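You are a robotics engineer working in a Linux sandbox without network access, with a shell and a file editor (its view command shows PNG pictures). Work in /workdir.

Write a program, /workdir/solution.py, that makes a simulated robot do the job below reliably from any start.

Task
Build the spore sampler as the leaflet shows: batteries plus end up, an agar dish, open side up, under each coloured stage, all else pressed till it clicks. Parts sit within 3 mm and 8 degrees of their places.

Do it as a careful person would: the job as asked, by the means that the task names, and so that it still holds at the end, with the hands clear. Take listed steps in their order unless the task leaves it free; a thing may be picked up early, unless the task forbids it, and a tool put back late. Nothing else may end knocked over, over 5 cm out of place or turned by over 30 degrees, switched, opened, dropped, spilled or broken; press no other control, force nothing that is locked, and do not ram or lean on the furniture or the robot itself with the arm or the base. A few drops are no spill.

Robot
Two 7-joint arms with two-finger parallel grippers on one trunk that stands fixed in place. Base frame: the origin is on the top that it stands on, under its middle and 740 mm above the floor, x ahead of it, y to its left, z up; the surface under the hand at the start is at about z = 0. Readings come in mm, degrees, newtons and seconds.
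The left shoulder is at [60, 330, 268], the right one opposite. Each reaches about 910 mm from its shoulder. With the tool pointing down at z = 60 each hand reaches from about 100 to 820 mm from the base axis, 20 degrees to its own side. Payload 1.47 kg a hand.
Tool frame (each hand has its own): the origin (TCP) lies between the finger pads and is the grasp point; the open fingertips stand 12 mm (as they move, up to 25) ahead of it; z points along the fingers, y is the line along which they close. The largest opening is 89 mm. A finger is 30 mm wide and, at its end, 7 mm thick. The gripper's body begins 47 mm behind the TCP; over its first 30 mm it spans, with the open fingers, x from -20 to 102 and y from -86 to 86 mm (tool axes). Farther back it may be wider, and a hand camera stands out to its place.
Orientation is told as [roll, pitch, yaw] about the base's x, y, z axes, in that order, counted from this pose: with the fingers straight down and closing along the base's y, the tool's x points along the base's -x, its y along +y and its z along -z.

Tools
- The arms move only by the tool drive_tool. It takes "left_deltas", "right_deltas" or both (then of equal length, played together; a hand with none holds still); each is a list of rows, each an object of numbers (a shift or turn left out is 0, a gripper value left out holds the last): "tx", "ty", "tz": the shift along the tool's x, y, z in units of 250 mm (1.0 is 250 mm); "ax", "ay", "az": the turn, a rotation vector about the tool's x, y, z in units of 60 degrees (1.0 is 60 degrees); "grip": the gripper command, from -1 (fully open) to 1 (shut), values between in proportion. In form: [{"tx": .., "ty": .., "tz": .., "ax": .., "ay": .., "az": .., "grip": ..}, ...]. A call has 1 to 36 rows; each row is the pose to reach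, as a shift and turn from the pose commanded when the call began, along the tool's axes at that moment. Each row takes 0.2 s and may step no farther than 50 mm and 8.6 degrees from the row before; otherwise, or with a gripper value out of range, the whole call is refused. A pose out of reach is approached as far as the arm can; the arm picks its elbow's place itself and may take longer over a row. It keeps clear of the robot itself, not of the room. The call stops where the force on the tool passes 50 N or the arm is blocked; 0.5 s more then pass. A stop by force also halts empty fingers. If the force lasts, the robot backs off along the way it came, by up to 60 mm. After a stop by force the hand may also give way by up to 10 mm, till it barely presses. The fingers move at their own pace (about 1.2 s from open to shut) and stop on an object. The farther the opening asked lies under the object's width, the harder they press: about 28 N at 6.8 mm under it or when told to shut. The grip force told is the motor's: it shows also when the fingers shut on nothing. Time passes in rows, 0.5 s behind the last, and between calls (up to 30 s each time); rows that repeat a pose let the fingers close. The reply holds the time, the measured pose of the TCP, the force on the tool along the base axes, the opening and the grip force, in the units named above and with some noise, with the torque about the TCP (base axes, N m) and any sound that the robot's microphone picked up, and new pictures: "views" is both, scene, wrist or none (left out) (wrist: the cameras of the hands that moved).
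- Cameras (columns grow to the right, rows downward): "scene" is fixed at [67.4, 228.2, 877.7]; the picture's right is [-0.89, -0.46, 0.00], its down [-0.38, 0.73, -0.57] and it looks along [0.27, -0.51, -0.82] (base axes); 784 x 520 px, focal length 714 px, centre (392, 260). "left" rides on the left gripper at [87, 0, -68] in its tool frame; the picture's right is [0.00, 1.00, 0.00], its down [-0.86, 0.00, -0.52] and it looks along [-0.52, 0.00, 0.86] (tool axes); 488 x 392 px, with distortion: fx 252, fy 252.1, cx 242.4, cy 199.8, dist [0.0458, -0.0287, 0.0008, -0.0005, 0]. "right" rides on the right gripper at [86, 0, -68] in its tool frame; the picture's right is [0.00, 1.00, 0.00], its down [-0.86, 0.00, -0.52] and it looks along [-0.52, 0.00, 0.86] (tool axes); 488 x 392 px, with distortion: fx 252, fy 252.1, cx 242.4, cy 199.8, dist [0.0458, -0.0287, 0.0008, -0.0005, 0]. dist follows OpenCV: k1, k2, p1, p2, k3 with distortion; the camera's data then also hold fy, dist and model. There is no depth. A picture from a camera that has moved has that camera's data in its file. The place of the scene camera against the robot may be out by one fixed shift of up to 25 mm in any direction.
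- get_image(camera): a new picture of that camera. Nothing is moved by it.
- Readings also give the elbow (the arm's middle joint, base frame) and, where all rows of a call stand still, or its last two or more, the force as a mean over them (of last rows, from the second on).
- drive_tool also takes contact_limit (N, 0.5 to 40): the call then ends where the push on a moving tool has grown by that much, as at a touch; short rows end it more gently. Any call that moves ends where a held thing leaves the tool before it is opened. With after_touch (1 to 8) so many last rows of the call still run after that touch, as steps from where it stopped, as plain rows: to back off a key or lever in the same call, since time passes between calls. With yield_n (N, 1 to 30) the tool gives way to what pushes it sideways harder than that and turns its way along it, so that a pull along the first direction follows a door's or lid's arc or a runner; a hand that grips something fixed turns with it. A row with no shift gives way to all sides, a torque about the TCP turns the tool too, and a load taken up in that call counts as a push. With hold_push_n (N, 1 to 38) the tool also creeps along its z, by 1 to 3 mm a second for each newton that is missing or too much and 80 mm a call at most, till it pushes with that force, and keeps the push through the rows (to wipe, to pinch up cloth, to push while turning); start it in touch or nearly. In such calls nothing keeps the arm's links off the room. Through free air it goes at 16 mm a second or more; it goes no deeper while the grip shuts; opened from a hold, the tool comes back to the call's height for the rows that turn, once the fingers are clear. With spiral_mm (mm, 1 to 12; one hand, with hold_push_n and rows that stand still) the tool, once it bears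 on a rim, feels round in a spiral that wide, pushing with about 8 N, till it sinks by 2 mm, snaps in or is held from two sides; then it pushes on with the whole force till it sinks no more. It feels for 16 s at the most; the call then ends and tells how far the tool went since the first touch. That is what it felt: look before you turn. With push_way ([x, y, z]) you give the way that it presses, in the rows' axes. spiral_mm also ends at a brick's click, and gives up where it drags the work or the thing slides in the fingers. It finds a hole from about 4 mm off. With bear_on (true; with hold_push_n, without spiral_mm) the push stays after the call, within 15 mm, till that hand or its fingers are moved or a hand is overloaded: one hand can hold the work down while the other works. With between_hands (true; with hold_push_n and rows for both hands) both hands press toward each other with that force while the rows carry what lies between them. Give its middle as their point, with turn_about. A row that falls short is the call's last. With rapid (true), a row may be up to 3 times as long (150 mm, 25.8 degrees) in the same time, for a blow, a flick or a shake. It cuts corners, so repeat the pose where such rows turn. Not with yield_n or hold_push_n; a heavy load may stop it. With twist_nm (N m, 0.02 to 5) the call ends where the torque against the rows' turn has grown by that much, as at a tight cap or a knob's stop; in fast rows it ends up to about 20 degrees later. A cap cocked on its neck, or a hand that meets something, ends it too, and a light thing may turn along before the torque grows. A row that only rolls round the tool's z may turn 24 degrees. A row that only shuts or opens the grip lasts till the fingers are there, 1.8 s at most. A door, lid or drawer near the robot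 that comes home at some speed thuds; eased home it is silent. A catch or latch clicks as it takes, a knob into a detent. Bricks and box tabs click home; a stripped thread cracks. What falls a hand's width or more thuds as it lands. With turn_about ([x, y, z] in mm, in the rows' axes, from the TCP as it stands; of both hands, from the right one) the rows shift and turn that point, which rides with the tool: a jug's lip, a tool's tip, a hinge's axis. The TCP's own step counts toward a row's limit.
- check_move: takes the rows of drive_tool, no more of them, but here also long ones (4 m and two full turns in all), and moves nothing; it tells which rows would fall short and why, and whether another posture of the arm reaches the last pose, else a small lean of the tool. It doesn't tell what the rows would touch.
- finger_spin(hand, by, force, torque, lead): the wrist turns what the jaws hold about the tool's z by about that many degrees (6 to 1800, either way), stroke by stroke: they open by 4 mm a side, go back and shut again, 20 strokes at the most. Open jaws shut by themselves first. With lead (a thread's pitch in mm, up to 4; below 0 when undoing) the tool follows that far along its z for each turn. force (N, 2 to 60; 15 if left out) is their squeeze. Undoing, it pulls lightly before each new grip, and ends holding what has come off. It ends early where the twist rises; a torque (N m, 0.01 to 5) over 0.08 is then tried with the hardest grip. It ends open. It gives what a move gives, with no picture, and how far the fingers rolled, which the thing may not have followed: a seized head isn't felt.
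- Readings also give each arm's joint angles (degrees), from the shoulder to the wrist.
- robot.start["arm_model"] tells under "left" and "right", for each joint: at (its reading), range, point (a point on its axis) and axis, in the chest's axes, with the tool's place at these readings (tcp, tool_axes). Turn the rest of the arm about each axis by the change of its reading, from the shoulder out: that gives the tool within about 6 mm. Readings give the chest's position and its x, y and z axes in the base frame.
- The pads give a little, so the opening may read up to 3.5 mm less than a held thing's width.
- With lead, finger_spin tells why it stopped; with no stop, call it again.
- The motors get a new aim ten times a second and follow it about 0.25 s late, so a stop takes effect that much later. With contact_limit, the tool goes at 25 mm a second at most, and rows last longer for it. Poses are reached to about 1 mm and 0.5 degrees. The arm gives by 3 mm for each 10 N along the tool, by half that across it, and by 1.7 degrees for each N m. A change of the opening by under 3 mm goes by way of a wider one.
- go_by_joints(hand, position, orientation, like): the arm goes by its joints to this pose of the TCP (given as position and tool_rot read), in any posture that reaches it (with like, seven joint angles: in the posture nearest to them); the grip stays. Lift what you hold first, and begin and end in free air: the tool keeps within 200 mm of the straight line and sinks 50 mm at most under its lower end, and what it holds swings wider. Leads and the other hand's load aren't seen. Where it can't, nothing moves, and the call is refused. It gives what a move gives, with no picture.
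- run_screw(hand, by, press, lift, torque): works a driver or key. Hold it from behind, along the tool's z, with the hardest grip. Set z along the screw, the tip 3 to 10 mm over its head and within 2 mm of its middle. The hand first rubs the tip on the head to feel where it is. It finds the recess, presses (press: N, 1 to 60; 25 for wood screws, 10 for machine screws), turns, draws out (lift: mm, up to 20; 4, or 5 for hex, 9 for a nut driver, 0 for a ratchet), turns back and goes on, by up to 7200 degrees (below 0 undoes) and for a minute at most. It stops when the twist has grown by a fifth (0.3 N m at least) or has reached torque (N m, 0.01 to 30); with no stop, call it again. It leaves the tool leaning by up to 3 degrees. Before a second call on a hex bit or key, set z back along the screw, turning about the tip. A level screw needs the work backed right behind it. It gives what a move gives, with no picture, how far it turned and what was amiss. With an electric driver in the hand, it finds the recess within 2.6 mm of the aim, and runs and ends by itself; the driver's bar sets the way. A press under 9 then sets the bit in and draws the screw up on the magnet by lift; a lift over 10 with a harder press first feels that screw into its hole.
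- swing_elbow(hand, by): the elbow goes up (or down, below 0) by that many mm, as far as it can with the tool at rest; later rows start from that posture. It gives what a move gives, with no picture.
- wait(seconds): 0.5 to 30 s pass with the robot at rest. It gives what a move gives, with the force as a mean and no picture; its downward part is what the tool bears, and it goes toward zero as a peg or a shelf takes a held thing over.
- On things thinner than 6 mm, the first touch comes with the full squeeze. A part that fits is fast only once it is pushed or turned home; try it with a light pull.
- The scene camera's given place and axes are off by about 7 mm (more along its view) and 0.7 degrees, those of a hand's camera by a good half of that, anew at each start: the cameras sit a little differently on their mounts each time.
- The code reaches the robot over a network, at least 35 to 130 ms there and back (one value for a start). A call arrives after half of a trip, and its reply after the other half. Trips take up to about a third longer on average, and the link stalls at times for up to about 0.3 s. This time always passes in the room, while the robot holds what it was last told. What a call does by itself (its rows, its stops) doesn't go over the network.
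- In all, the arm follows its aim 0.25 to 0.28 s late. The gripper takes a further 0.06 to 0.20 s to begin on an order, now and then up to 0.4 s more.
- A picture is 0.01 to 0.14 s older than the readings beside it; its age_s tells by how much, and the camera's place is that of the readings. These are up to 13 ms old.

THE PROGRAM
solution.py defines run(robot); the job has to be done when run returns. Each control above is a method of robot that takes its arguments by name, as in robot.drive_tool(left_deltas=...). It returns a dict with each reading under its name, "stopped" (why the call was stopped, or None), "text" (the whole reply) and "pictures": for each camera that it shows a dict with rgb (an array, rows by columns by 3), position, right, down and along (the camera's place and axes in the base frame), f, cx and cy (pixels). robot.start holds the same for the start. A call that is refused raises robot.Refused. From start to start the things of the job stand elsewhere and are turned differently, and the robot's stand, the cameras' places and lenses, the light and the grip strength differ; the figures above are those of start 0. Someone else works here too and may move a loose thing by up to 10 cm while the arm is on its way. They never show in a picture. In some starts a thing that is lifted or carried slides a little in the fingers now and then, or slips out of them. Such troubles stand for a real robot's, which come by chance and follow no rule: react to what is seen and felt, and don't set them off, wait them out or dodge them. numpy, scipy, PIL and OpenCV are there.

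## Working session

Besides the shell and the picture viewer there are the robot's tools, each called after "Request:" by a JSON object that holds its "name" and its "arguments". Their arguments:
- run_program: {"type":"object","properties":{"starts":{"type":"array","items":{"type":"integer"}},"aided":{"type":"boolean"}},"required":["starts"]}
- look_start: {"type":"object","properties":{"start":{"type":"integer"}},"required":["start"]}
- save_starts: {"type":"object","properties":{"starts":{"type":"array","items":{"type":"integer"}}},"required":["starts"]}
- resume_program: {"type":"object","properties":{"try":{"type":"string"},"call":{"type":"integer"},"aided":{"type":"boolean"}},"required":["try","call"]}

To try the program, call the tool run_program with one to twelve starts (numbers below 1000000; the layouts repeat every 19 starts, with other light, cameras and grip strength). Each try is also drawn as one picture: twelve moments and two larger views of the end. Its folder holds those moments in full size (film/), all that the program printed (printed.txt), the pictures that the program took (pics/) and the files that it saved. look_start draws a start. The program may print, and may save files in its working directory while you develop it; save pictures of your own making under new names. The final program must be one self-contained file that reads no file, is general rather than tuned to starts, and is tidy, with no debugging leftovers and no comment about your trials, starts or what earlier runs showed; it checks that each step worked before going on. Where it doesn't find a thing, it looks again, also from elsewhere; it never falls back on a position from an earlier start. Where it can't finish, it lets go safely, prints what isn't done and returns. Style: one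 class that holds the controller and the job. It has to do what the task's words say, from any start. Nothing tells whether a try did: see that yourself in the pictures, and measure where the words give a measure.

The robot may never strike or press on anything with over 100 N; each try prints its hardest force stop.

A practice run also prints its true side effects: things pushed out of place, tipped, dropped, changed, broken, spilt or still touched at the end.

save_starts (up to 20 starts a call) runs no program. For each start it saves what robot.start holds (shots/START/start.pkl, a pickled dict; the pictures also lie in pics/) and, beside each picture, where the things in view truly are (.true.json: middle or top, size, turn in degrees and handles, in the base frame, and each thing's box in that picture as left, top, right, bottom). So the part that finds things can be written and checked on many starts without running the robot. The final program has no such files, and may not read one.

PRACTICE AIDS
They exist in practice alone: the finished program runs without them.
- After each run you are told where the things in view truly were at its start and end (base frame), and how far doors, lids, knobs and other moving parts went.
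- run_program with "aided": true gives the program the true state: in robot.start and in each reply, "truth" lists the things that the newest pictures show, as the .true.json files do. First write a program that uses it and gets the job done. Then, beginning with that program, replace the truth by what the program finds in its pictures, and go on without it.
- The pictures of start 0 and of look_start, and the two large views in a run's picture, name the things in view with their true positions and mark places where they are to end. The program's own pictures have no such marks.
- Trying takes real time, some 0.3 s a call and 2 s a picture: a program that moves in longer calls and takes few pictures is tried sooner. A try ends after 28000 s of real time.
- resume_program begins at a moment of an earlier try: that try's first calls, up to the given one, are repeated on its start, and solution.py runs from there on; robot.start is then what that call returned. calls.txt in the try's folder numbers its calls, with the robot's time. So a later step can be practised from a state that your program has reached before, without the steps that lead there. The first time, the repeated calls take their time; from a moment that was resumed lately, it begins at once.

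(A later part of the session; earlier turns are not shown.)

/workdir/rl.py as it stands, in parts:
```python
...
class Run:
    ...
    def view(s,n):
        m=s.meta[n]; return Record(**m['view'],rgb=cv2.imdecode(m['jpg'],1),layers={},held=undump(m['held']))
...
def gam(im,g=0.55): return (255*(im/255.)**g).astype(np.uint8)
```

```bash
cd /workdir && cat src/60_job.py; cat dev_tail.py; cat x5.py
```

```text
    # ------------------------------------------------------------------ gripping
    def pick_up(self, part, plan):
        """Grip a part as planned and lift it. Tells whether it is in the hand."""
        hand, position, axes = plan.hand, plan.way.position, plan.way.axes
        self.use(hand)
        if not self.travel(hand, position + HOVER * UP, axes, plan.opening):
            self.failures.append((hand, position, axes))
            return False
        above = max((part.place + part.shape.hull @ part.axes.T)[:, 2]) + 38 - position[2]
        for height in HOVER, np.clip(above, 20, HOVER - 10):
            if height < HOVER:
                self.drive(hand, position + height * UP, axes)
            seen = self.confirm(part, self.snap(hand))
            if not seen:
                if sum(among(part, [phantom]) for phantom in self.phantoms) > 1:
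                    self.failures.append((hand, position, axes))
                return False
            axes = seen.axes @ part.axes.T @ axes
            position, part = seen.place - axes @ plan.hold.place, seen
        stopped = (self.align(hand, position + height * UP, axes)
                   or self.shift(hand, -height * UP, pace=5, contact_limit=4))
        reached = np.linalg.norm(self.pose(hand)[0] - position) < 3
        if reached and self.grip(hand, part, plan.hold.width):
            self.sight_grip(hand)
            return self.lift(hand)
        self.failures.append((hand, position, axes))
        self.set_opening(hand, plan.opening)
        self.rise(hand, position[2] + HOVER)
        if reached or stopped not in (None, "fell short"):
            self.lose(part)
        return False

    def align(self, hand, position, axes):
        """Go to a pose by touch, and make up for what the arm misses it by. Returns why it stopped."""
        stopped = self.drive(hand, position, axes, pace=5, contact_limit=5)
        for _ in range(2):
            miss = position - self.pose(hand)[0]
            if not stopped and 0.4 < np.linalg.norm(miss[:2]) < 5:
                self.shift(hand, miss)
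        return stopped

    def grip(self, hand, part, width):
        """Shut the fingers. Tells whether they stopped on a thing of this width."""
        self.set_opening(hand, 0)
        if not width - 4.5 < self.opening(hand) < width + 2:
            return False
        held = changed(in_axes(part, *self.pose(hand)), hand=hand, width=width)
        self.held[hand] = displaced(held, middle(held) * (0, -1, 0))
        self.forget(part)
        return True

    def lift(self, hand):
        """Lift the gripped part, off an arm's foot first if it lies against one. Tells whether it came along."""
        part = self.in_room(hand)
        for arm in self.arms.values():
            out = (part.place + part.shape.hull @ part.axes.T - arm.shoulder) * (1, 1, 0)
            nearest = np.linalg.norm(out, axis=1).min()
            if nearest < 90:
                self.shift(hand, (95 - nearest) * unit(out.mean(0)) + 6 * UP, pace=5, contact_limit=4)
        self.shift(hand, HOVER * UP, pace=20)
        return self.holding(hand)

    def in_fingers(self, hand):
        return self.opening(hand) > self.held[hand].width - 6

    def holding(self, hand):
        """Whether the part is still in the fingers. If it isn't, it is sought."""
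        if self.in_fingers(hand):
            return True
        place = self.in_room(hand).place
        self.held[hand] = None
        self.rise(hand, self.pose(hand)[0][2] + 40)
        self.seek(place)
        return False

    # ------------------------------------------------------------------ placing
    def bring(self, hand, target, foot):
        """Bring the held part just over the target, by sight. Returns the target as it was seen."""
        width = self.held[hand].width
        ways = self.ways(hand, self.held[hand], target, (width, width + RELEASE), -1.5)
        if not ways:
            return None
        way = ways[0]
        if not self.travel(hand, way.position + HOVER * UP, way.axes):
            if self.holding(hand):
                self.failures.append((hand, way.position, way.axes))
            return None
        spun = target.axes.T @ way.axes @ self.held[hand].axes
        for first in True, False:
            if not self.holding(hand):
                return None
            view = self.snap(hand)
            self.sight_held(hand, view)
            if foot and first:
                if not self.sight_seat(view, target):
                    return None
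                target = self.seat_for(target, foot)
            axes = target.axes @ spun @ self.held[hand].axes.T
            position = target.place - axes @ self.held[hand].place
            if self.align(hand, position + (target.shape.lead + 6) * UP, axes):
                self.back_off(hand)
                return None
        return changed(target, axes=target.axes @ spun) if self.holding(hand) else None

    def back_off(self, hand):
        if self.holding(hand):
            self.shift(hand, (self.held[hand].shape.lead + 25) * UP, pace=5)
            self.holding(hand)

    def height_over(self, hand, target):
        return self.in_room(hand).place[2] - target.place[2]

    def lower(self, hand, target):
        """Lower the held part by touch on the base or the board. Tells whether it got there."""
        height, near = (-3, 4.5) if not target.seated else (2.5, 3.5) if target.shape.clicks else (-3, 3.5)
        clicks = self.clicks
        self.shift(hand, 0, rest=2)
        tare = self.force(hand)
        for limit in 3, 4, 5:
            self.shift(hand, (height - self.height_over(hand, target)) * UP, pace=1.5, contact_limit=limit)
            self.shift(hand, 0, rest=2)
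            stuck = target.seated and 3.5 < self.height_over(hand, target) < target.shape.lead + 2
            if limit == 4 and stuck and self.in_fingers(hand):
                self.shift(hand, 0, hold_push_n=4, spiral_mm=3, push_way=(-self.aim[hand][1][2]).tolist())
                self.aim[hand] = self.pose(hand)
            if not self.in_fingers(hand):
                return False
            force = self.force(hand) - tare
            if np.linalg.norm(force) > 1.5:
                self.shift(hand, np.clip(force * (0.2, 0.2, 0.3), -2, 2))
            if self.clicks > clicks or self.height_over(hand, target) < near:
                return True
        return False

    def lower_on_stack(self, hand, target):
        """Bring the held part to the lip that it is to slip on or in. Tells whether it hangs there freely.

        A gripped part that bore on the stack would lever its lower joints open. So it goes by small
        steps, and moves away from where it touches.
        """
        axes, tare = self.aim[hand][1], self.load(hand)
        foot = axes @ self.held[hand].place
        goal = target.place - foot + (target.shape.lead + 0.3) * UP
        for _ in range(4):
            for steps in (1, 0) if target.shape.clicks else (0, -1, -2, -3):
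                if self.step(hand, goal + steps * STEP * UP, axes) or not self.in_fingers(hand):
                    return False
                if self.force(hand)[2] > tare[0, 2] + 2:
                    force, torque = self.load(hand) - tare
                    if force[2] > 1.5:
                        break
            else:
                return True
            self.step(hand, goal + 3 * STEP * UP, axes)
            goal += 1.2 * unit(np.cross(torque - np.cross(foot, force), UP))
        return False

    def press(self, hand, limit, reach):
        """Press down by small steps, till it clicks, the push has grown to the limit or the reach is used up.

        Under the push the arm gives outward. That would lever the stack open, so the steps
        make up for it. Returns the height that the tool came down to.
        """
        position, axes = self.pose(hand)
        inward = unit((self.arms[hand].shoulder - position) * (1, 1, 0))
        clicks, tare, push, free = self.clicks, self.load(hand)[0, 2], 0, 0
        for depth in STEP * np.arange(1, 36):
            if self.clicks > clicks or push > limit or self.pose(hand)[0][2] < position[2] - reach:
                break
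            self.step(hand, position - depth * UP + inward * GIVE * (push + 2) * (push > 1.2), axes)
            push = self.force(hand)[2] - tare
            free = depth if push < 1.2 else free
        if self.clicks == clicks:
            self.load(hand)
        reached = self.pose(hand)[0][2]
        for depth in free, max(free - 4 * STEP, 0):
            self.step(hand, position - depth * UP, axes)
        return reached

    def press_home(self, hand, part, limits):
        """Press on a part that lies on its seat, with the fingertips. Tells whether it is in its seat."""
        axes, corner, clicks = self.aim[hand][1], 0, self.clicks
        if angle(axes[:, 2], -UP) < 8:
            axes = swing(axes[:, 2], -UP) @ axes
        else:
            corner = -15 * np.sign(axes[2, 0])
        home = part.place + part.shape.top * UP - axes @ (corner, 0, fingertip(PINCH))
        over = home + (part.shape.lead + 1) * UP
        self.rise(hand, over[2] + 10)
        self.drive(hand, over + 10 * UP, axes, opening=PINCH, rest=3)
        if self.drive(hand, over, axes, pace=3, contact_limit=3):
            self.shift(hand, 2 * UP)
        for limit in limits:
            height = self.press(hand, limit, self.pose(hand)[0][2] - home[2] + 5) - home[2]
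            if not self.unclicked or self.clicks > clicks and height < 3:
                return True
        return -4 < height < 3

    def push_down(self, part, limit):
        """Grip a part on its seat, push it down, and draw the open fingers off over the sampler's top."""
        top = max(other.place[2] + other.shape.height for other in self.parts if other.seated)
        for grip in self.grips(part, LEANS, 6)[:2] + self.grips(part, LEANS, 2)[:2]:
            hand, position, axes = grip.hand, grip.way.position, grip.way.axes
            self.use(hand)
            if self.travel(hand, position + HOVER * UP, axes, grip.opening):
                self.align(hand, position, axes)
                reached = np.linalg.norm(self.pose(hand)[0] - position) < 2
                if reached:
                    self.set_opening(hand, 0)
                    self.press(hand, limit, 3)
                    self.set_opening(hand, grip.opening)
                self.rise(hand, top + 45)
                if reached:
                    return

    def mend(self):
        """Close the joints that haven't clicked, or have come undone.

        A joint clicks only if its own part is pushed, and a push may undo the joints under it,
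        the lowest first. So the stack is gone over downward, from ever higher up.
        """
        stack = self.stack_under(self.base.place)
        others = [part for part in self.parts if part.seated and part.shape.clicks and not part.shape.tiers]
        sweeps = [(stack[:1], 8), (stack[:2], 8), (stack[:3], 10), (stack, 12)]
        for sweep, limit in sweeps + [(others, 20), (stack, 20)] + sweeps[:3]:
            for part in sweep[::-1]:
                if self.unclicked:
                    self.push_down(part, limit)

    def put(self, hand, target, foot=None):
        """Put the held part at the target and let it go. Tells whether it is there, as it should be."""
        target = self.bring(hand, target, foot)
        if not target:
            return False
        clicks, heard = target.seated and target.shape.clicks, self.clicks
        self.unclicked += clicks
        lower = self.lower_on_stack if target.seated and self.stack_under(target.place) else self.lower
        if not lower(hand, target):
            self.back_off(hand)
            self.unclicked = max(self.unclicked - clicks, 0)
            return False
        self.set_opening(hand, self.held[hand].width + RELEASE)
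        self.held[hand] = None
        self.remember(target)
        home = not (clicks and self.unclicked) or self.press_home(hand, target, (7, 10, 14, 20))
        self.rise(hand, self.pose(hand)[0][2] + 60)
        if home and (not target.seated or clicks and self.clicks > heard or self.sits(hand, target)):
            return True
        self.unclicked = max(self.unclicked - clicks, 0)
        self.lose(target)
        return False

    def free_spots(self, part, lean=0):
        """Places on the board where the part can rest by itself, with its axis at this lean."""
        spots = patch(np.arange(-120, 121, 30), np.arange(-270, 271, 30), BOARD.height)
        spots = self.board.place + spots @ self.board.axes.T
        room = gaps(spots + 5 * UP, np.vstack([self.surroundings(part), self.cloths]))
        cost = np.linalg.norm(spots - part.place, axis=1) / 10 - np.minimum(room, 80)
        if part.hand:
            cost += np.abs(np.linalg.norm(spots - self.arms[part.hand].shoulder, axis=1) - 500) ** 2 / 1000
        chosen = []
        for i in np.argsort(cost):
            if room[i] > 45 and all(np.linalg.norm(spots[i] - spot) > 50 for spot in chosen):
                chosen.append(spots[i])
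        yaws = np.arange(0, 360, 360 if part.shape.radius and lean % 180 == 0 else 90)
        pivots = [(0, 1, 0)] if part.shape.radius or lean % 180 == 0 else [(0, 1, 0), (1, 0, 0)]
        stances = np.vstack([turn(UP, yaws) @ turn(pivot, lean) for pivot in pivots])
        offsets = [axes[:, 2] * (-1, -1, 0) * part.shape.height / 2 - UP * (part.shape.hull @ axes[2]).min()
                   for axes in stances]
        return [changed(part, place=spot + offset, axes=axes, hand=None, seated=False, inspected=True)
                for spot in chosen[:6] for axes, offset in zip(stances, offsets)]

    def set_aside(self, hand):
        """Put the held part down on a free spot: standing, lying, or else just as it hangs."""
        part = self.held[hand] and self.in_room(hand)
        for spot in self.free_spots(part) + self.free_spots(part, part.shape.lies_at) if part else ():
            if self.held[hand]:
                self.put(hand, changed(spot, inspected=False))
        if self.held[hand]:
            part = self.in_room(hand)
            over = self.pose(hand)[0] - middle(part) + 140 * UP
            any(self.travel(hand, spot.place + over, self.aim[hand][1]) for spot in self.free_spots(part))
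            self.shift(hand, -self.aim[hand][0][2] * UP, pace=10, contact_limit=3)
            self.set_opening(hand, min(part.width + RELEASE, FULL_OPENING))
            part, self.held[hand] = self.in_room(hand), None
            self.rise(hand, self.pose(hand)[0][2] + HOVER)
            self.seek(middle(part))

    # ------------------------------------------------------------------ the job
    def plan_upright(self, part, grips, foot):
        """A plan to take the part to its seat, or to stand it up first if it lies and can stand well."""
        seat, spots = [self.seat_for(part, foot)], self.free_spots(part)
        if tilt(part) > 45 and part.shape is not SHAPES["meter"]:
            return self.plan_move(grips, spots) or self.plan_move(grips, seat)
        return self.plan_move(grips, seat) or self.plan_move(grips, spots)

    def plan_for(self, part, foot):
        """A plan to take the part to its seat, else to where it can be gripped better.

        A part that can't be set upright in one move is laid on its side first, or moved into the open.
        """
        for leans, least in (LEANS, 0.5), (RARE_LEANS, -1):
            grips = self.grips(part, leans, least)
            plan = self.plan_upright(part, grips, foot)
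            if plan:
                return plan
            for spot in self.free_spots(part, part.shape.lies_at) if tilt(part) > 45 else ():
                move = self.plan_move(grips, [spot])
                if move and self.plan_upright(spot, self.grips(spot), foot):
                    return move
                plan = plan or move
            if not plan and tilt(part) > 135:
                spots = [spot for spot in self.free_spots(part, 180) if np.linalg.norm(spot.place - part.place) > 60]
                plan = self.plan_move(grips, spots)
            if plan:
                return plan
        return None

    def loose(self, kind):
        """The loose parts of a kind, the nearest to the seat first."""
        parts = [part for part in self.parts if part.shape is SHAPES[kind] and not part.seated]
        return sorted(parts, key=lambda part: np.linalg.norm(part.place - self.seat))

    def install(self, kind, foot):
        """One step of the leaflet. Tells whether the part ended on its seat."""
        self.failures, self.phantoms, self.doubted = [], [], []
        self.searches = 0
        for _ in range(ATTEMPTS):
            self.seat = self.base.place + self.base.axes @ foot
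            if not self.loose(kind):
                self.searches, self.phantoms = self.searches + 1, []
                if self.searches > 2:
                    return False
                self.seek(self.base.place)
                continue
            for part in self.loose(kind):
                plan = part.inspected and self.plan_for(part, foot)
                if plan or not part.inspected:
                    break
            if not plan:
                if part.inspected and self.failures:
                    del self.failures[0]
                elif part.inspected:
                    self.phantoms.append(part)
                self.lose(part)
            elif self.pick_up(part, plan):
                hand = plan.hand
                for _ in range(3 if plan.target.seated else 0):
                    if self.held[hand] and self.put(hand, self.seat_for(part, foot), foot):
                        return True
                if not plan.target.seated:
                    self.put(hand, plan.target)
                self.set_aside(hand)
        return False

    def build(self):
        """Do the leaflet's steps in their order, and say what is left undone."""
        done = unfastened = 0
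        if self.survey():
            if self.missing():
                self.seek(self.base.place)
            while done < len(STEPS) and self.install(*STEPS[done]):
                self.mend()
                done, unfastened, self.unclicked = done + 1, unfastened + self.unclicked, 0
        for hand in HANDS:
            self.park(hand)
        if done < len(STEPS):
            print("Not fitted:", ", ".join(SHAPES[kind].name for kind, _ in STEPS[done:]))
        if unfastened:
            print("Joints that didn't click:", unfastened)
        if done == len(STEPS) and not unfastened:
            print("The spore sampler is built.")


def run(robot):
    SporeSampler(robot).build()


import pickle, time, traceback
np.set_printoptions(precision=1, suppress=True, linewidth=200)
def _r(v): return np.round(np.asarray(v,float),1).tolist()
class Dev(SporeSampler):
    def __init__(s, robot):
        s.meta=[]; s.truth=robot.start.get('truth'); s.ncall=0; s.lines=[]; s.t=0; s.brief=[]; s.slips=0
        super().__init__(robot)
    def say(s,*a,brief=False):
        line='%d %.0fs '%(s.ncall,s.t)+' '.join(str(x) for x in a); s.lines.append(line)
        if brief: s.brief.append(line)
    def take(s, reply):
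        s.ncall+=1; s.t=reply.get('t',0); st=super().take(reply); h=s.active or 'left'
        if s.trace is not None: s.trace.append((s.pose(h)[0],s.force(h),reply.get('heard')))
        if s.t>s.limit: s.limit=1e9; raise TimeoutError('dev abort')
        if reply.get('heard') or (st and 'contact' not in str(st) and 'push' not in str(st)):
            s.say('  EV',reply.get('heard'),'|',str(st)[:110],'w',s.opening(h),brief=bool(reply.get('heard') not in ('snap',None,'') or (st and not s.quiet)))
        elif st: s.say('  stop',str(st)[:60],_r(s.pose(h)[0]))
        return st
    quiet=False; limit=2000
    def go(s,hand,position,axes,q):
        n=s.ncall; r=super().go(hand,position,axes,q)
        if r and n==s.ncall: s.ncall+=1; s.say('GO refused',hand,_r(position),r[:200],brief=True)
        return r
    def travel(s,hand,position,axes,opening=None):
        t=time.process_time(); r=super().travel(hand,position,axes,opening); t=time.process_time()-t
        if not r or t>2: s.say('travel',r,hand,_r(s.aim[hand][0]),'->',_r(position),'cpu %.1f'%t,brief=not r)
        return r
    def snap(s, hand):
        o=s.listen(s.robot.get_image(camera=hand)); s.ncall+=1; o.get('heard') and s.say('  EV pic',o['heard'],brief=True); p=o['pictures'][hand]; s.truth=o.get('truth')
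        v=s.view_of(hand,p); v.n=len(s.meta); v.truth=s.truth
        s.meta.append(dict(call=s.ncall,jpg=cv2.imencode('.png',v.rgb)[1],view={k:x for k,x in vars(v).items() if k not in('rgb','layers','held')},
            held=v.held and s.dump(v.held),mount={h:m.copy() for h,m in s.mount.items()},parts=[s.dump(p) for p in s.parts],base=s.base and s.dump(s.base),
            board=s.board and s.dump(s.board),fixtures=s.fixtures,cloths=s.cloths))
        return v
    def dump(s,t): return {k:(x.name if k=='shape' else id(x) if k=='tag' else x) for k,x in vars(t).items() if k!='appears'}
    def err(s,t,truth=None):
        key=t.shape.name.split()[0] if t.shape.name!='battery' else 'sampler battery'
        key={'battery':'cover'}.get(key,key)
        c=[u for u in (truth or s.truth or []) if key in u['name']]
        if not c: return ''
        m=t.place+t.axes[:,2]*(25.5 if t.shape is BASE else 13.5 if 'stage' in t.shape.name else t.shape.height/2)
        u=min(c,key=lambda u:np.linalg.norm(m-u['centre']))
        return 'ERR%s tilt%s'%(_r(m-u['centre']),u['tilt'])
    def desc(s,t): return '%s %s tilt %.1f like %.2f match %.2f %s'%(t.shape.name,_r(t.place),tilt(t),getattr(t,'likeness',-1),getattr(t,'match',-1),s.err(t))
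    def survey(s):
        r=super().survey()
        if r:
            s.say('survey base',_r(s.base.place),'yaw %.0f'%heading(s.base.axes[:,0]),'match %.2f'%s.base.match,'missing',dict(s.missing()),'cpu %.0f'%time.process_time(),brief=True)
            s.say('mounts',s.mount)
            for p in s.parts: s.say('  ',s.desc(p))
        return r
    def install(s,kind,foot):
        s.say('== install',kind); r=super().install(kind,foot)
        if not r: s.say('FAILED',kind,brief=True)
        return r
    def plan_for(s,part,foot):
        t=time.process_time(); p=super().plan_for(part,foot)
        s.say('plan',part.shape.name,_r(part.place),'tilt %.0f'%tilt(part),p and '%s cost %.1f lean %.0f/%.0f w %.0f open %.0f seat %s'%(p.hand,p.cost,angle(p.hold.axes[:,2],-UP),angle(p.way.axes[:,2],-UP),p.hold.width,p.opening,p.target.seated),'cpu %.1f'%(time.process_time()-t),brief=not p or not p.target.seated)
        return p
    def sight(s,thing,view,slack):
        r=super().sight(thing,view,slack); s.say('  sight v%d'%view.n,s.desc(r),'moved',_r(r.place-thing.place)); return r
    def sight_held(s,hand,view):
        a=s.held[hand]; super().sight_held(hand,view); b=s.held[hand]; d=b.place-a.place; an=angle(a.axes[:,2],b.axes[:,2])
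        s.say('  held v%d'%view.n,s.desc(s.in_room(hand)),'change',_r(d),'%.1f deg'%an,brief=b is not a)
    def gone(s,part,views):
        r=super().gone(part,views)
        if r: s.say('  gone',[v.n for v in views],s.desc(part),brief=True)
        return r
    def seek(s,point):
        s.say('seek',_r(point),dict(s.missing()),brief=True); super().seek(point); s.say('seek done',dict(s.missing()),brief=bool(s.missing()))
    def take_stock(s,views):
        t=time.process_time(); r=super().take_stock(views)
        for p in r: s.say('  found',[views[0].n,views[-1].n],s.desc(p),'cpu %.0f'%(time.process_time()-t),brief=True)
        return r
    def grip(s,hand,part,width):
        r=super().grip(hand,part,width); s.say('  grip',r,'w',s.opening(hand),'at',_r(s.pose(hand)[0]),brief=not r); return r
    def lowered(s,f,hand,target):
        a=s.in_room(hand).place; s.quiet=True; r=f(hand,target); s.quiet=False
        s.say('  lower',target.shape.name,r,'from',_r(a-target.place),'to',_r(s.in_room(hand).place-target.place),'F',_r(s.force(hand)),'un',s.unclicked,brief=not r); return r
    def lower(s,hand,target): return s.lowered(super().lower,hand,target)
    def lower_on_stack(s,hand,target): return s.lowered(super().lower_on_stack,hand,target)
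    def press(s,hand,limit,reach):
        p=s.pose(hand)[0]; o=unit((p-s.arms[hand].shoulder)*(1,1,0)); t=np.cross(UP,o)
        s.trace=[]; r=super().press(hand,limit,reach); tr=s.trace; s.trace=None; f0=tr[0][1]
        s.say('  press',limit,'r%.0f b%.0f'%(np.linalg.norm((p-s.arms[hand].shoulder)[:2]),heading(o)),' '.join('%.1f(%.1f,%.1f)%.0f(%.1f,%.1f)%s'%(x[2]-s.z0,(x-p)@o,(x-p)@t,(f-f0)[2],(f-f0)@o,(f-f0)@t,'*'+h.replace(', ','+') if h else '') for x,f,h in tr[1:] if (f-f0)[2]>1 or h),'un',s.unclicked); return r
    def load(s,hand):
        r=super().load(hand)
        if s.quiet and s.trace is None: s.say('  load',_r(r[0]),_r(r[1]),_r(s.pose(hand)[0]))
        return r
    def press_home(s,hand,part,limits):
        s.z0=part.place[2]+part.shape.top+fingertip(PINCH); s.quiet=True; r=super().press_home(hand,part,limits); s.quiet=False
        s.say('  home',part.shape.name,r,'un',s.unclicked,brief=not r or s.unclicked); return r
    def push_down(s,part,limit):
        s.z0=part.place[2]; super().push_down(part,limit); s.say('  pushed',part.shape.name,s.active,'lean %.0f'%angle(s.aim[s.active][1][:,2],-UP),'un',s.unclicked,brief=True)
    def sight_grip(s,hand):
        a=s.held[hand].place.copy(); super().sight_grip(hand); b=s.held[hand]
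        s.say('  gripped v%d'%(len(s.meta)-1),s.desc(s.in_room(hand)),'change',_r(b.place-a),'appears',_r(middle(b.appears)-middle(b)),'%.1f deg'%angle(b.axes[:,2],b.appears.axes[:,2]))
    def listen(s,reply):
        h=str(reply.get('heard')); s.net+=h.count('snap')-h.count('pop'); s.pops+=h.count('pop'); return super().listen(reply)
    net=pops=0
    def drive(s,hand,position,*a,**k):
        r=super().drive(hand,position,*a,**k)
        if r=='fell short': s.say('  fell short',_r(s.pose(hand)[0]-position),s.state['text'][-200:],brief=True)
        if 'spiral_mm' in k: s.say('  spiral',str(r)[:90],s.state.get('heard'))
        return r
    def follow_base(s,views):
        r=super().follow_base(views); s.say('follow base',r,s.desc(s.last),brief=True); return r
    trace=None
    def judged(s,thing,views):
        r=super().judged(thing,views); s.last=r; return r
    def sits(s,hand,part):
        n=len(s.meta); r=super().sits(hand,part); s.say('  sits',r,'v%d'%n,s.desc(s.last),'off',_r(s.last.place-part.place),brief=not r or len(s.meta)>n+1); return r
def run(robot):
    s=Dev(robot)
    try: s.build(); s.say('END t %.0f net %d pops %d'%(s.t,s.net,s.pops),brief=True); print(s.brief[-1]); globals().get('extra',len)(s) if 'extra' in globals() else 0
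    except BaseException: s.say(traceback.format_exc()[-500:] if 'dev abort' not in traceback.format_exc() else 'ABORT',brief=True)
    open('log.txt','w').write('\n'.join(s.lines)+'\n')
    pickle.dump(dict(meta=s.meta,start={k:v for k,v in robot.start.items() if k!='pictures'}),open('meta.pkl','wb'))
    print('\n'.join(l[:130] for l in s.brief[1:] if 'force on the tool changed' not in l)[:500]); print('t %.0f calls %d pics %d cpu %.0f net %d pops %d'%(s.t,s.ncall,len(s.meta),time.process_time(),s.net,s.pops))

# stress: a short job in which every kind of part is dropped once
STEPS[:]=STEPS[:4]+[("purple",(-5,0,46)),("cone",(-5,0,68)),("cap",(-5,0,96.3)),STEPS[-1]]
SHAPES["cone"].clicks=SHAPES["cap"].clicks=False
_bring=Dev.bring
def bring(s,hand,target,foot):
    if not hasattr(s,'messed'): s.messed=set(); s.rng=np.random.default_rng(int(abs(s.base.place[1]*1000)))
    name=target.shape.name
    if foot and name not in s.messed:
        s.messed.add(name); spots=s.free_spots(s.in_room(hand)); w=s.held[hand].width
        for k in range(40):
            spot=spots[s.rng.integers(len(spots))].place
            R=tool_axes(s.rng.uniform(0,360),s.rng.uniform(-75,75))
            if angle((R@s.held[hand].axes)[:,2],UP)<55-k: continue
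            p=spot+UP*s.rng.uniform(120,150)-R@middle(s.held[hand])
            if s.is_free(hand,p,R,w) and s.travel(hand,p,R): break
        if s.holding(hand):
            s.say('DROP',name,'tilt %.0f'%tilt(s.in_room(hand)),_r(middle(s.in_room(hand))),brief=False)
            s.set_opening(hand,min(w+25,88)); s.set_opening(hand,0); s.holding(hand)
        return None
    return _bring(s,hand,target,foot)
Dev.bring=bring; Dev.limit=1800
```

```bash
cd /workdir && cat lg.sh sv.sh pv.py rl.py | head -90; ls runs | tail -12; ls runs/042_start52; du -sh runs; df -h /workdir | tail -1
```

```text
#!/bin/sh
# lg.sh run from to
awk -v a=$2 -v b=$3 '$1>=a && $1<=b' /workdir/runs/$1/log.txt | grep -v 'EV None | stopped in row [0-9]* ([a-z]* hand): the force on the tool changed' | sed 's/ *| stopped in row [0-9]* ([a-z]* hand): the force on the tool changed.*//; s/, / /g; s/  */ /g' | cut -c1-160
#!/bin/sh
# sv.sh run [from to]: recovery events
awk -v a=${2:-0} -v b=${3:-99999} '$1>=a && $1<=b' /workdir/runs/$1/log.txt | grep -E "DROP|found|gone|lower.*False|grip False|sits False|home.*False|travel False|plan|left the tool|FAILED|ABORT|follow|END" | grep -v "GO refused" | sed 's/, / /g; s/  */ /g; s/battery cover/cover/; s/\.[0-9] / /g; s/\.[0-9]\]/]/g; s/stopped.*held thing left.*w/LEFT TOOL w/; s/ like / l/; s/ match / m/; s/ F \[.*//; s/^\([0-9]*\) [0-9]*s/\1/' | sed "s/ cost//; s/ open [0-9]*//; s/ ERR\[[-0-9 ]*\]/ T/; s/Ttilt/T/; s/ T tilt/ T/; s/agar //; s/inlet //; s/dust //; s/flow //; s/ stage//" | cut -c1-110
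"""compact story of clicks"""
import re,sys
for r in sys.argv[1:]:
    o=[];ev=''
    for l in open('/workdir/runs/%s/log.txt'%r):
        n=l.split()[0]
        if 'EV' in l and ('snap' in l or 'pop' in l or 'thud' in l): ev+=''.join({'snap':'S','pop':'P@'+n+' ','thud':'T'}[w] for w in re.findall('snap|pop|thud',l))
        m=re.search(r'== install (\w+)',l) or re.search(r'pushed (\w+ \w+) (\w)\w+ lean (\d+)',l) or re.search(r'(END|ABORT|FAILED)',l) or re.search(r'(left the tool|home .* False|lower .* False|sits False)',l)
        if m:
            if 'pushed' in l: o.append('[%s %s%s:%s]'%(m[1].replace(' stage','').split()[-1],m[2],m[3],ev))
            else: o.append((':'+ev if ev else '')+' '+m[1])
            ev=''
    print(r[-2:],''.join(o).replace(' battery battery','').replace(' dish ',' '))
"""load a run's meta.pkl"""
from off import *
byname={s.name:s for s in list(SHAPES.values())+[BASE,BOARD]}
def undump(d): return d and Record(**dict(d,shape=byname[d['shape']]))
class Run:
    def __init__(s,name):
        D=pickle.load(open('/workdir/runs/%s/meta.pkl'%name,'rb')); s.meta=D['meta']; s.S=SporeSampler(FakeRobot(D['start'])); s.start=D['start']
    def view(s,n):
        m=s.meta[n]; return Record(**m['view'],rgb=cv2.imdecode(m['jpg'],1),layers={},held=undump(m['held']))
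    def at(s,n):
        """state as it was when picture n was taken"""
        m=s.meta[n]; S=s.S; S.mount=m['mount']; S.parts=[undump(p) for p in m['parts']]; S.base=undump(m['base']); S.board=undump(m['board']); S.fixtures=m['fixtures']; S.cloths=m['cloths']
        v=s.view(n); h=v.hand; p,R=v.tool; S.state=dict(S.state); S.active=h
        S.state[h+'_position']=p; S.state[h+'_tool_rot']=Rotation.from_matrix(R@TOOL_DOWN).as_euler('xyz',degrees=True); S.state[h+'_gripper_width']=v.opening
        S.state[h+'_joint angles']=S.inverse(h,p,R)[0][0]; S.aim[h]=(p,R)
        S.held=dict.fromkeys(HANDS)
        if v.held: S.held[h]=changed(v.held,place=(v.held.place-p)@R,axes=R.T@v.held.axes)
        return S,v
def gam(im,g=0.55): return (255*(im/255.)**g).astype(np.uint8)
041_start115
041_start116
041_start117
041_start118
042_start40
042_start43
042_start46
042_start49
042_start52
042_start55
042_start57
042_start60
calls.txt
film
film.png
log.txt
meta.pkl
pics
printed.txt
solution.py
5.0G	runs
/dev/vda        252G  6.6G   75G   9% /
```

```bash
cd /workdir && grep -n "" runs/042_start52/log.txt | cut -c1-190 | sed -n '19,90p'
```

```text
19:60 107s == install battery
20:60 107s plan battery [294.4, -166.9, 9.0] tilt 0 left cost 10.8 lean 0/0 w 26 open 38 seat True cpu 0.4
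21:63 120s   sight v26 battery [294.4, -166.8, 9.0] tilt 0.0 like 0.40 match 0.75 ERR[-0.6, 0.2, -0.1] tilt0 moved [-0.0, 0.1, -0.0]
22:65 122s   sight v27 battery [294.4, -166.8, 9.0] tilt 0.0 like 0.39 match 0.83 ERR[-0.6, 0.2, -0.1] tilt0 moved [-0.1, 0.1, -0.0]
23:71 128s   grip True w 26.1 at [293.8, -166.6, 72.9]
24:72 128s   gripped v28 battery [294.3, -166.9, 8.9] tilt 0.0 like 0.39 match 0.83 ERR[-0.7, 0.1, -0.2] tilt0 change [0.1, 0.0, 0.1] appears [-0.4, 0.1, 0.5] 0.2 deg
25:76 134s DROP battery tilt 44 [387.8, 130.2, 131.3]
26:77 135s   EV thud | None w 50.9
27:79 138s seek [400.5, 144.7, 113.0] {'battery': 1}
28:88 151s   found [29, 32] battery [423.9, 67.2, 22.0] tilt 90.4 like 0.58 match 0.84 ERR[-0.0, 0.6, -0.2] tilt90 cpu 3
29:88 151s seek done {}
30:88 151s seek [410.0, 46.6, 21.8] {'battery': 1}
31:96 168s   found [33, 36] battery [424.0, 67.0, 21.2] tilt 90.0 like 0.53 match 0.79 ERR[-0.0, 0.5, -0.8] tilt90 cpu 6
32:96 168s seek done {}
33:96 168s plan battery [424.0, 67.0, 21.2] tilt 90 right cost 33.9 lean 79/25 w 26 open 33 seat False cpu 1.2
34:102 188s   sight v37 battery [423.8, 66.6, 21.2] tilt 90.0 like 0.50 match 0.81 ERR[0.0, -0.1, -0.8] tilt90 moved [-0.2, -0.4, 0.0]
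35:104 189s   sight v38 battery [423.6, 66.0, 21.2] tilt 90.0 like 0.54 match 0.81 ERR[-0.3, -0.7, -0.8] tilt90 moved [-0.2, -0.6, 0.0]
36:108 192s   EV None | stopped in row 2 (right hand): the force on the tool changed by as much as was asked; the commanded pose now l w 32.8
37:110 194s seek [409.7, 45.3, 21.2] {'battery': 1}
38:120 208s   found [39, 42] battery [424.0, 66.5, 22.0] tilt 90.2 like 0.60 match 0.80 ERR[0.1, -0.1, -0.1] tilt90 cpu 4
39:120 208s seek done {}
40:120 208s plan battery [424.0, 66.5, 22.0] tilt 90 None cpu 0.6
41:120 208s plan battery [327.6, -364.4, 9.0] tilt 0 right cost 12.4 lean 15/15 w 26 open 38 seat True cpu 0.6
42:123 217s   sight v43 battery [327.5, -364.2, 9.0] tilt 0.0 like 0.42 match 0.84 ERR[-0.5, -0.2, -0.1] tilt0 moved [-0.1, 0.2, -0.0]
43:125 218s   sight v44 battery [327.1, -364.3, 9.0] tilt 0.0 like 0.58 match 0.92 ERR[-0.9, -0.3, -0.1] tilt0 moved [-0.4, -0.0, -0.0]
44:131 224s   grip True w 25.5 at [327.9, -362.1, 76.1]
45:132 224s   gripped v45 battery [326.8, -362.5, 8.8] tilt 0.0 like 0.58 match 0.92 ERR[-1.2, -0.5, -0.3] tilt0 change [0.2, 0.0, 0.1] appears [0.0, 0.2, -0.0] 0.4 deg
46:135 228s   held v46 battery [409.5, -147.7, 100.9] tilt 0.2 like 0.58 match 0.92 ERR[-0.6, 0.3, -0.2] tilt0 change [0.0, 0.0, 0.0] 0.0 deg
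47:135 228s   sight v46 base [392.6, -80.3, 8.5] tilt 0.1 like 0.77 match 0.98 ERR[-0.4, -0.3, -1.0] tilt0 moved [0.0, -0.5, 0.0]
48:138 231s   held v47 battery [408.6, -146.3, 61.4] tilt 0.2 like 0.58 match 0.92 ERR[-0.5, -0.3, -0.7] tilt0 change [0.0, 0.0, 0.0] 0.0 deg
49:141 240s   EV None | stopped in row 30 (right hand): the force on the tool changed by as much as was asked; the commanded pose now  w 25.5
50:142 241s   lower battery True from [0.1, 0.2, 40.9] to [0.6, 0.5, 0.2] F [-0.2, 0.0, -0.5] un 0
51:145 244s   sits True v48 battery [408.9, -147.0, 20.2] tilt 1.1 like 0.36 match 0.88 ERR[-0.4, -0.7, -0.9] tilt0 off [0.4, -0.7, -0.3]
52:145 244s == install battery
53:145 244s plan battery [424.0, 66.5, 22.0] tilt 90 None cpu 0.6
54:145 244s seek [410.1, 45.9, 21.9] {'battery': 1}
55:154 257s   found [49, 52] battery [424.1, 66.6, 21.9] tilt 90.5 like 0.57 match 0.86 ERR[0.0, 0.0, -0.3] tilt90 cpu 5
56:154 257s seek done {}
57:154 257s plan battery [424.1, 66.6, 21.9] tilt 91 None cpu 0.6
58:154 257s seek [410.0, 46.0, 21.7] {'battery': 1}
59:162 271s   found [53, 56] battery [424.1, 66.5, 21.8] tilt 90.6 like 0.55 match 0.87 ERR[0.0, -0.1, -0.4] tilt90 cpu 4
60:162 271s seek done {}
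61:162 271s plan battery [424.1, 66.5, 21.8] tilt 91 None cpu 0.6
62:162 271s seek [410.0, 45.9, 21.6] {'battery': 1}
63:170 285s   found [57, 60] battery [424.0, 66.6, 21.8] tilt 90.7 like 0.55 match 0.84 ERR[-0.0, -0.0, -0.5] tilt90 cpu 4
64:170 285s seek done {}
65:170 285s plan battery [424.0, 66.6, 21.8] tilt 91 None cpu 0.6
66:170 285s seek [410.0, 46.0, 21.5] {'battery': 1}
67:178 298s   found [61, 64] battery [423.8, 66.6, 21.7] tilt 90.5 like 0.54 match 0.83 ERR[-0.3, 0.1, -0.5] tilt90 cpu 4
68:178 298s seek done {}
69:178 298s plan battery [423.8, 66.6, 21.7] tilt 90 None cpu 0.6
70:178 298s seek [409.7, 46.1, 21.5] {'battery': 1}
71:186 311s   found [65, 68] battery [424.0, 66.6, 22.3] tilt 90.6 like 0.54 match 0.84 ERR[-0.0, 0.1, 0.1] tilt90 cpu 2
72:186 311s seek done {}
73:186 311s plan battery [424.0, 66.6, 22.3] tilt 91 None cpu 0.6
74:186 311s seek [410.0, 46.1, 22.1] {'battery': 1}
75:194 323s   found [69, 72] battery [424.1, 66.5, 22.0] tilt 90.4 like 0.52 match 0.83 ERR[0.1, -0.1, -0.2] tilt90 cpu 4
76:194 323s seek done {}
77:194 323s plan battery [424.1, 66.5, 22.0] tilt 90 None cpu 0.6
78:194 323s seek [410.1, 45.9, 21.8] {'battery': 1}
79:202 336s   found [73, 76] battery [424.0, 66.5, 21.9] tilt 90.3 like 0.55 match 0.85 ERR[-0.0, -0.1, -0.2] tilt90 cpu 4
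80:202 336s seek done {}
81:202 336s plan battery [424.0, 66.5, 21.9] tilt 90 None cpu 0.6
82:202 336s seek [410.0, 45.9, 21.8] {'battery': 1}
83:210 349s   found [77, 80] battery [423.9, 66.5, 22.2] tilt 90.3 like 0.50 match 0.85 ERR[-0.2, -0.1, 0.1] tilt90 cpu 7
84:210 349s seek done {}
85:210 349s plan battery [423.9, 66.5, 22.2] tilt 90 None cpu 0.6
86:210 349s seek [409.8, 45.9, 22.1] {'battery': 1}
87:218 365s   found [81, 84] battery [424.0, 66.6, 22.3] tilt 90.9 like 0.56 match 0.85 ERR[-0.0, 0.0, -0.1] tilt90 cpu 4
88:218 365s seek done {}
89:218 365s plan battery [424.0, 66.6, 22.3] tilt 91 None cpu 0.6
90:218 365s seek [410.0, 46.0, 21.9] {'battery': 1}
```

```bash
cd /workdir && ./sv.sh 042_start49 | awk '/DROP cone/{f=1} f' | head -24; echo; ./sv.sh 042_start43 | awk '/DROP dish/{f=1} f' | head -30
```

```text
567 DROP cone tilt 68 [266 -20 159]
579 found [137 140] cone [310 -69 38] tilt 123 l0.30 m0.67 T124 cpu 7
579 plan cone [310 -69 38] tilt 124 None cpu 0.4
587 found [141 144] cone [310 -68 38] tilt 123 l0.44 m0.70 T124 cpu 8
587 plan cone [310 -68 38] tilt 124 None cpu 0.4
595 found [145 148] cone [311 -68 37] tilt 123 l0.43 m0.66 T124 cpu 9
595 plan cone [311 -68 37] tilt 123 None cpu 0.4
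603 found [149 152] cone [311 -68 37] tilt 123 l0.43 m0.65 T124 cpu 10
603 plan cone [311 -68 37] tilt 123 None cpu 0.4
611 found [153 156] cone [310 -68 37] tilt 123 l0.44 m0.73 T124 cpu 8
611 plan cone [310 -68 37] tilt 124 None cpu 0.4
619 found [157 160] cone [310 -68 38] tilt 123 l0.46 m0.70 T124 cpu 9
619 plan cone [310 -68 38] tilt 124 None cpu 0.4
627 found [161 164] cone [310 -68 37] tilt 123 l0.40 m0.70 T124 cpu 9
627 plan cone [310 -68 37] tilt 124 None cpu 0.4
635 found [165 168] cone [310 -68 37] tilt 123 l0.43 m0.71 T124 cpu 9
635 plan cone [310 -68 37] tilt 124 None cpu 0.4
643 found [169 172] cone [310 -68 37] tilt 123 l0.41 m0.72 T124 cpu 9
643 plan cone [310 -68 37] tilt 124 None cpu 0.4
651 found [173 176] cone [310 -68 37] tilt 123 l0.39 m0.67 T124 cpu 10
651 plan cone [310 -68 37] tilt 124 None cpu 0.4
659 found [177 180] cone [310 -68 37] tilt 123 l0.42 m0.68 T124 cpu 8
659 plan cone [310 -68 37] tilt 124 None cpu 0.4
667 found [181 184] cone [310 -68 37] tilt 123 l0.42 m0.70 T124 cpu 8

270 DROP dish tilt 50 [477 -300 132]
282 found [73 76] dish [405 -115 69] tilt 178 l0.40 m0.65 T0 cpu 4
290 found [77 80] dish [287 126 28] tilt 90 l0.33 m1.00 T0 cpu 5
290 plan dish [373 -238 9] tilt 0 right 8 lean 0/0 w 39 seat True cpu 0.3
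314 plan purple [416 80 9] tilt 0 right 4 lean 0/0 w 56 seat True cpu 0.2
317 gone [87] dish [287 126 28] tilt 90 l0.33 m1.00 T0
385 plan purple [416 80 9] tilt 0 right 4 lean 0/0 w 56 seat True cpu 0.2
404 travel False right [418 78 140] -> [440 -218 162] cpu 0.2
410 DROP purple tilt 71 [478 -301 139]
422 found [123 126] dish [722 -315 8] tilt 25 l0.39 m0.51 T0 cpu 6
422 found [123 126] purple [572 -326 27] tilt 179 l0.67 m0.70 T180 cpu 6
430 gone [127 128 129 130] dish [722 -315 8] tilt 25 l0.39 m0.51 T0
430 found [127 130] purple [572 -326 26] tilt 177 l0.66 m0.69 T180 cpu 4
488 plan purple [572 -326 26] tilt 178 right 18 lean 135/44 w 56 seat False cpu 0.7
514 plan purple [434 -210 36] tilt 90 right 21 lean 60/33 w 56 seat True cpu 0.2
520 plan purple [434 -215 36] tilt 90 right 19 lean 60/37 w 56 seat True cpu 0.2
557 plan cone [217 155 9] tilt 0 right 0 lean 0/0 w 20 seat True cpu 0.4
575 DROP cone tilt 58 [237 148 138]
587 found [173 176] cone [253 78 9] tilt 0 l0.58 m0.75 T0 cpu 3
587 found [173 176] dish [97 280 20] tilt 141 l0.31 m0.38 T0 cpu 3
595 found [177 180] cone [253 78 9] tilt 0 l0.55 m0.75 T0 cpu 0
595 plan cone [253 78 9] tilt 0 right 1 lean 0/0 w 20 seat True cpu 0.3
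624 plan cap [214 -186 9] tilt 0 left 5 lean 0/0 w 27 seat True cpu 0.2
642 DROP cap tilt 53 [358 29 140]
654 found [190 193] cap [376 51 9] tilt 0 l0.78 m0.95 T0 cpu 0
654 plan cap [376 51 9] tilt 0 left 3 lean 0/0 w 27 seat True cpu 0.2
680 plan meter [306 95 9] tilt 0 left 0 lean 0/0 w 19 seat True cpu 0.9
696 DROP meter tilt 58 [267 119 152]
708 found [203 206] meter [272 135 18] tilt 90 l0.37 m0.86 T90 cpu 4
775 gone [225 226 227 228 229 230 231 232 233 234 235 236 237 238] dish [97 280 20] tilt 141 l0.31 m0.38 T0
```

```bash
cd /workdir && cat > tmp/v.py <<'E'
import sys
sys.path.insert(0,'/workdir')
from rl import *
r=Run(sys.argv[1]); ims=[gam(r.view(int(n)).rgb,0.8) for n in sys.argv[2:]]
while len(ims)%2: ims.append(ims[0]*0)
cv2.imwrite('/workdir/tmp/v.png',np.vstack([np.hstack(ims[i:i+2]) for i in range(0,len(ims),2)])[...,::-1])
E
python3 tmp/v.py 042_start52 38 40 && echo ok
```

```text
ok
```

View /workdir/tmp/v.png

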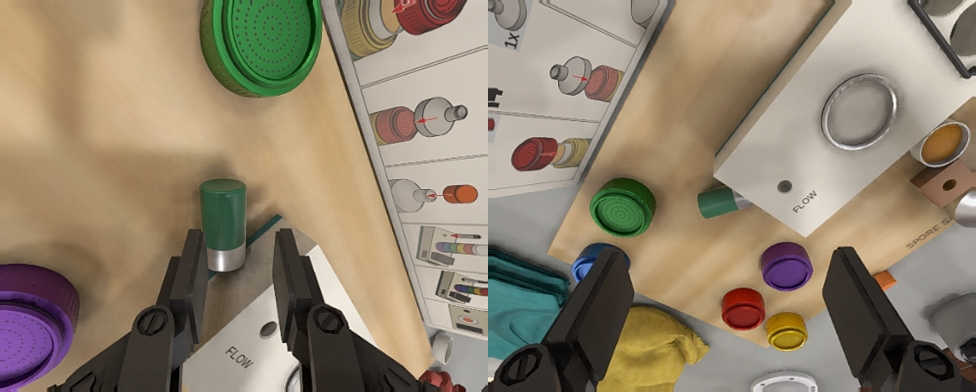

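```bash
cd /workdir && cp tmp/v.png tmp/v1.png; sed -i 's#/workdir/tmp/v.png#/workdir/tmp/v2.png#' tmp/v.py; python3 tmp/v.py 042_start49 141 142 143 144
```

```text
(no output)
```

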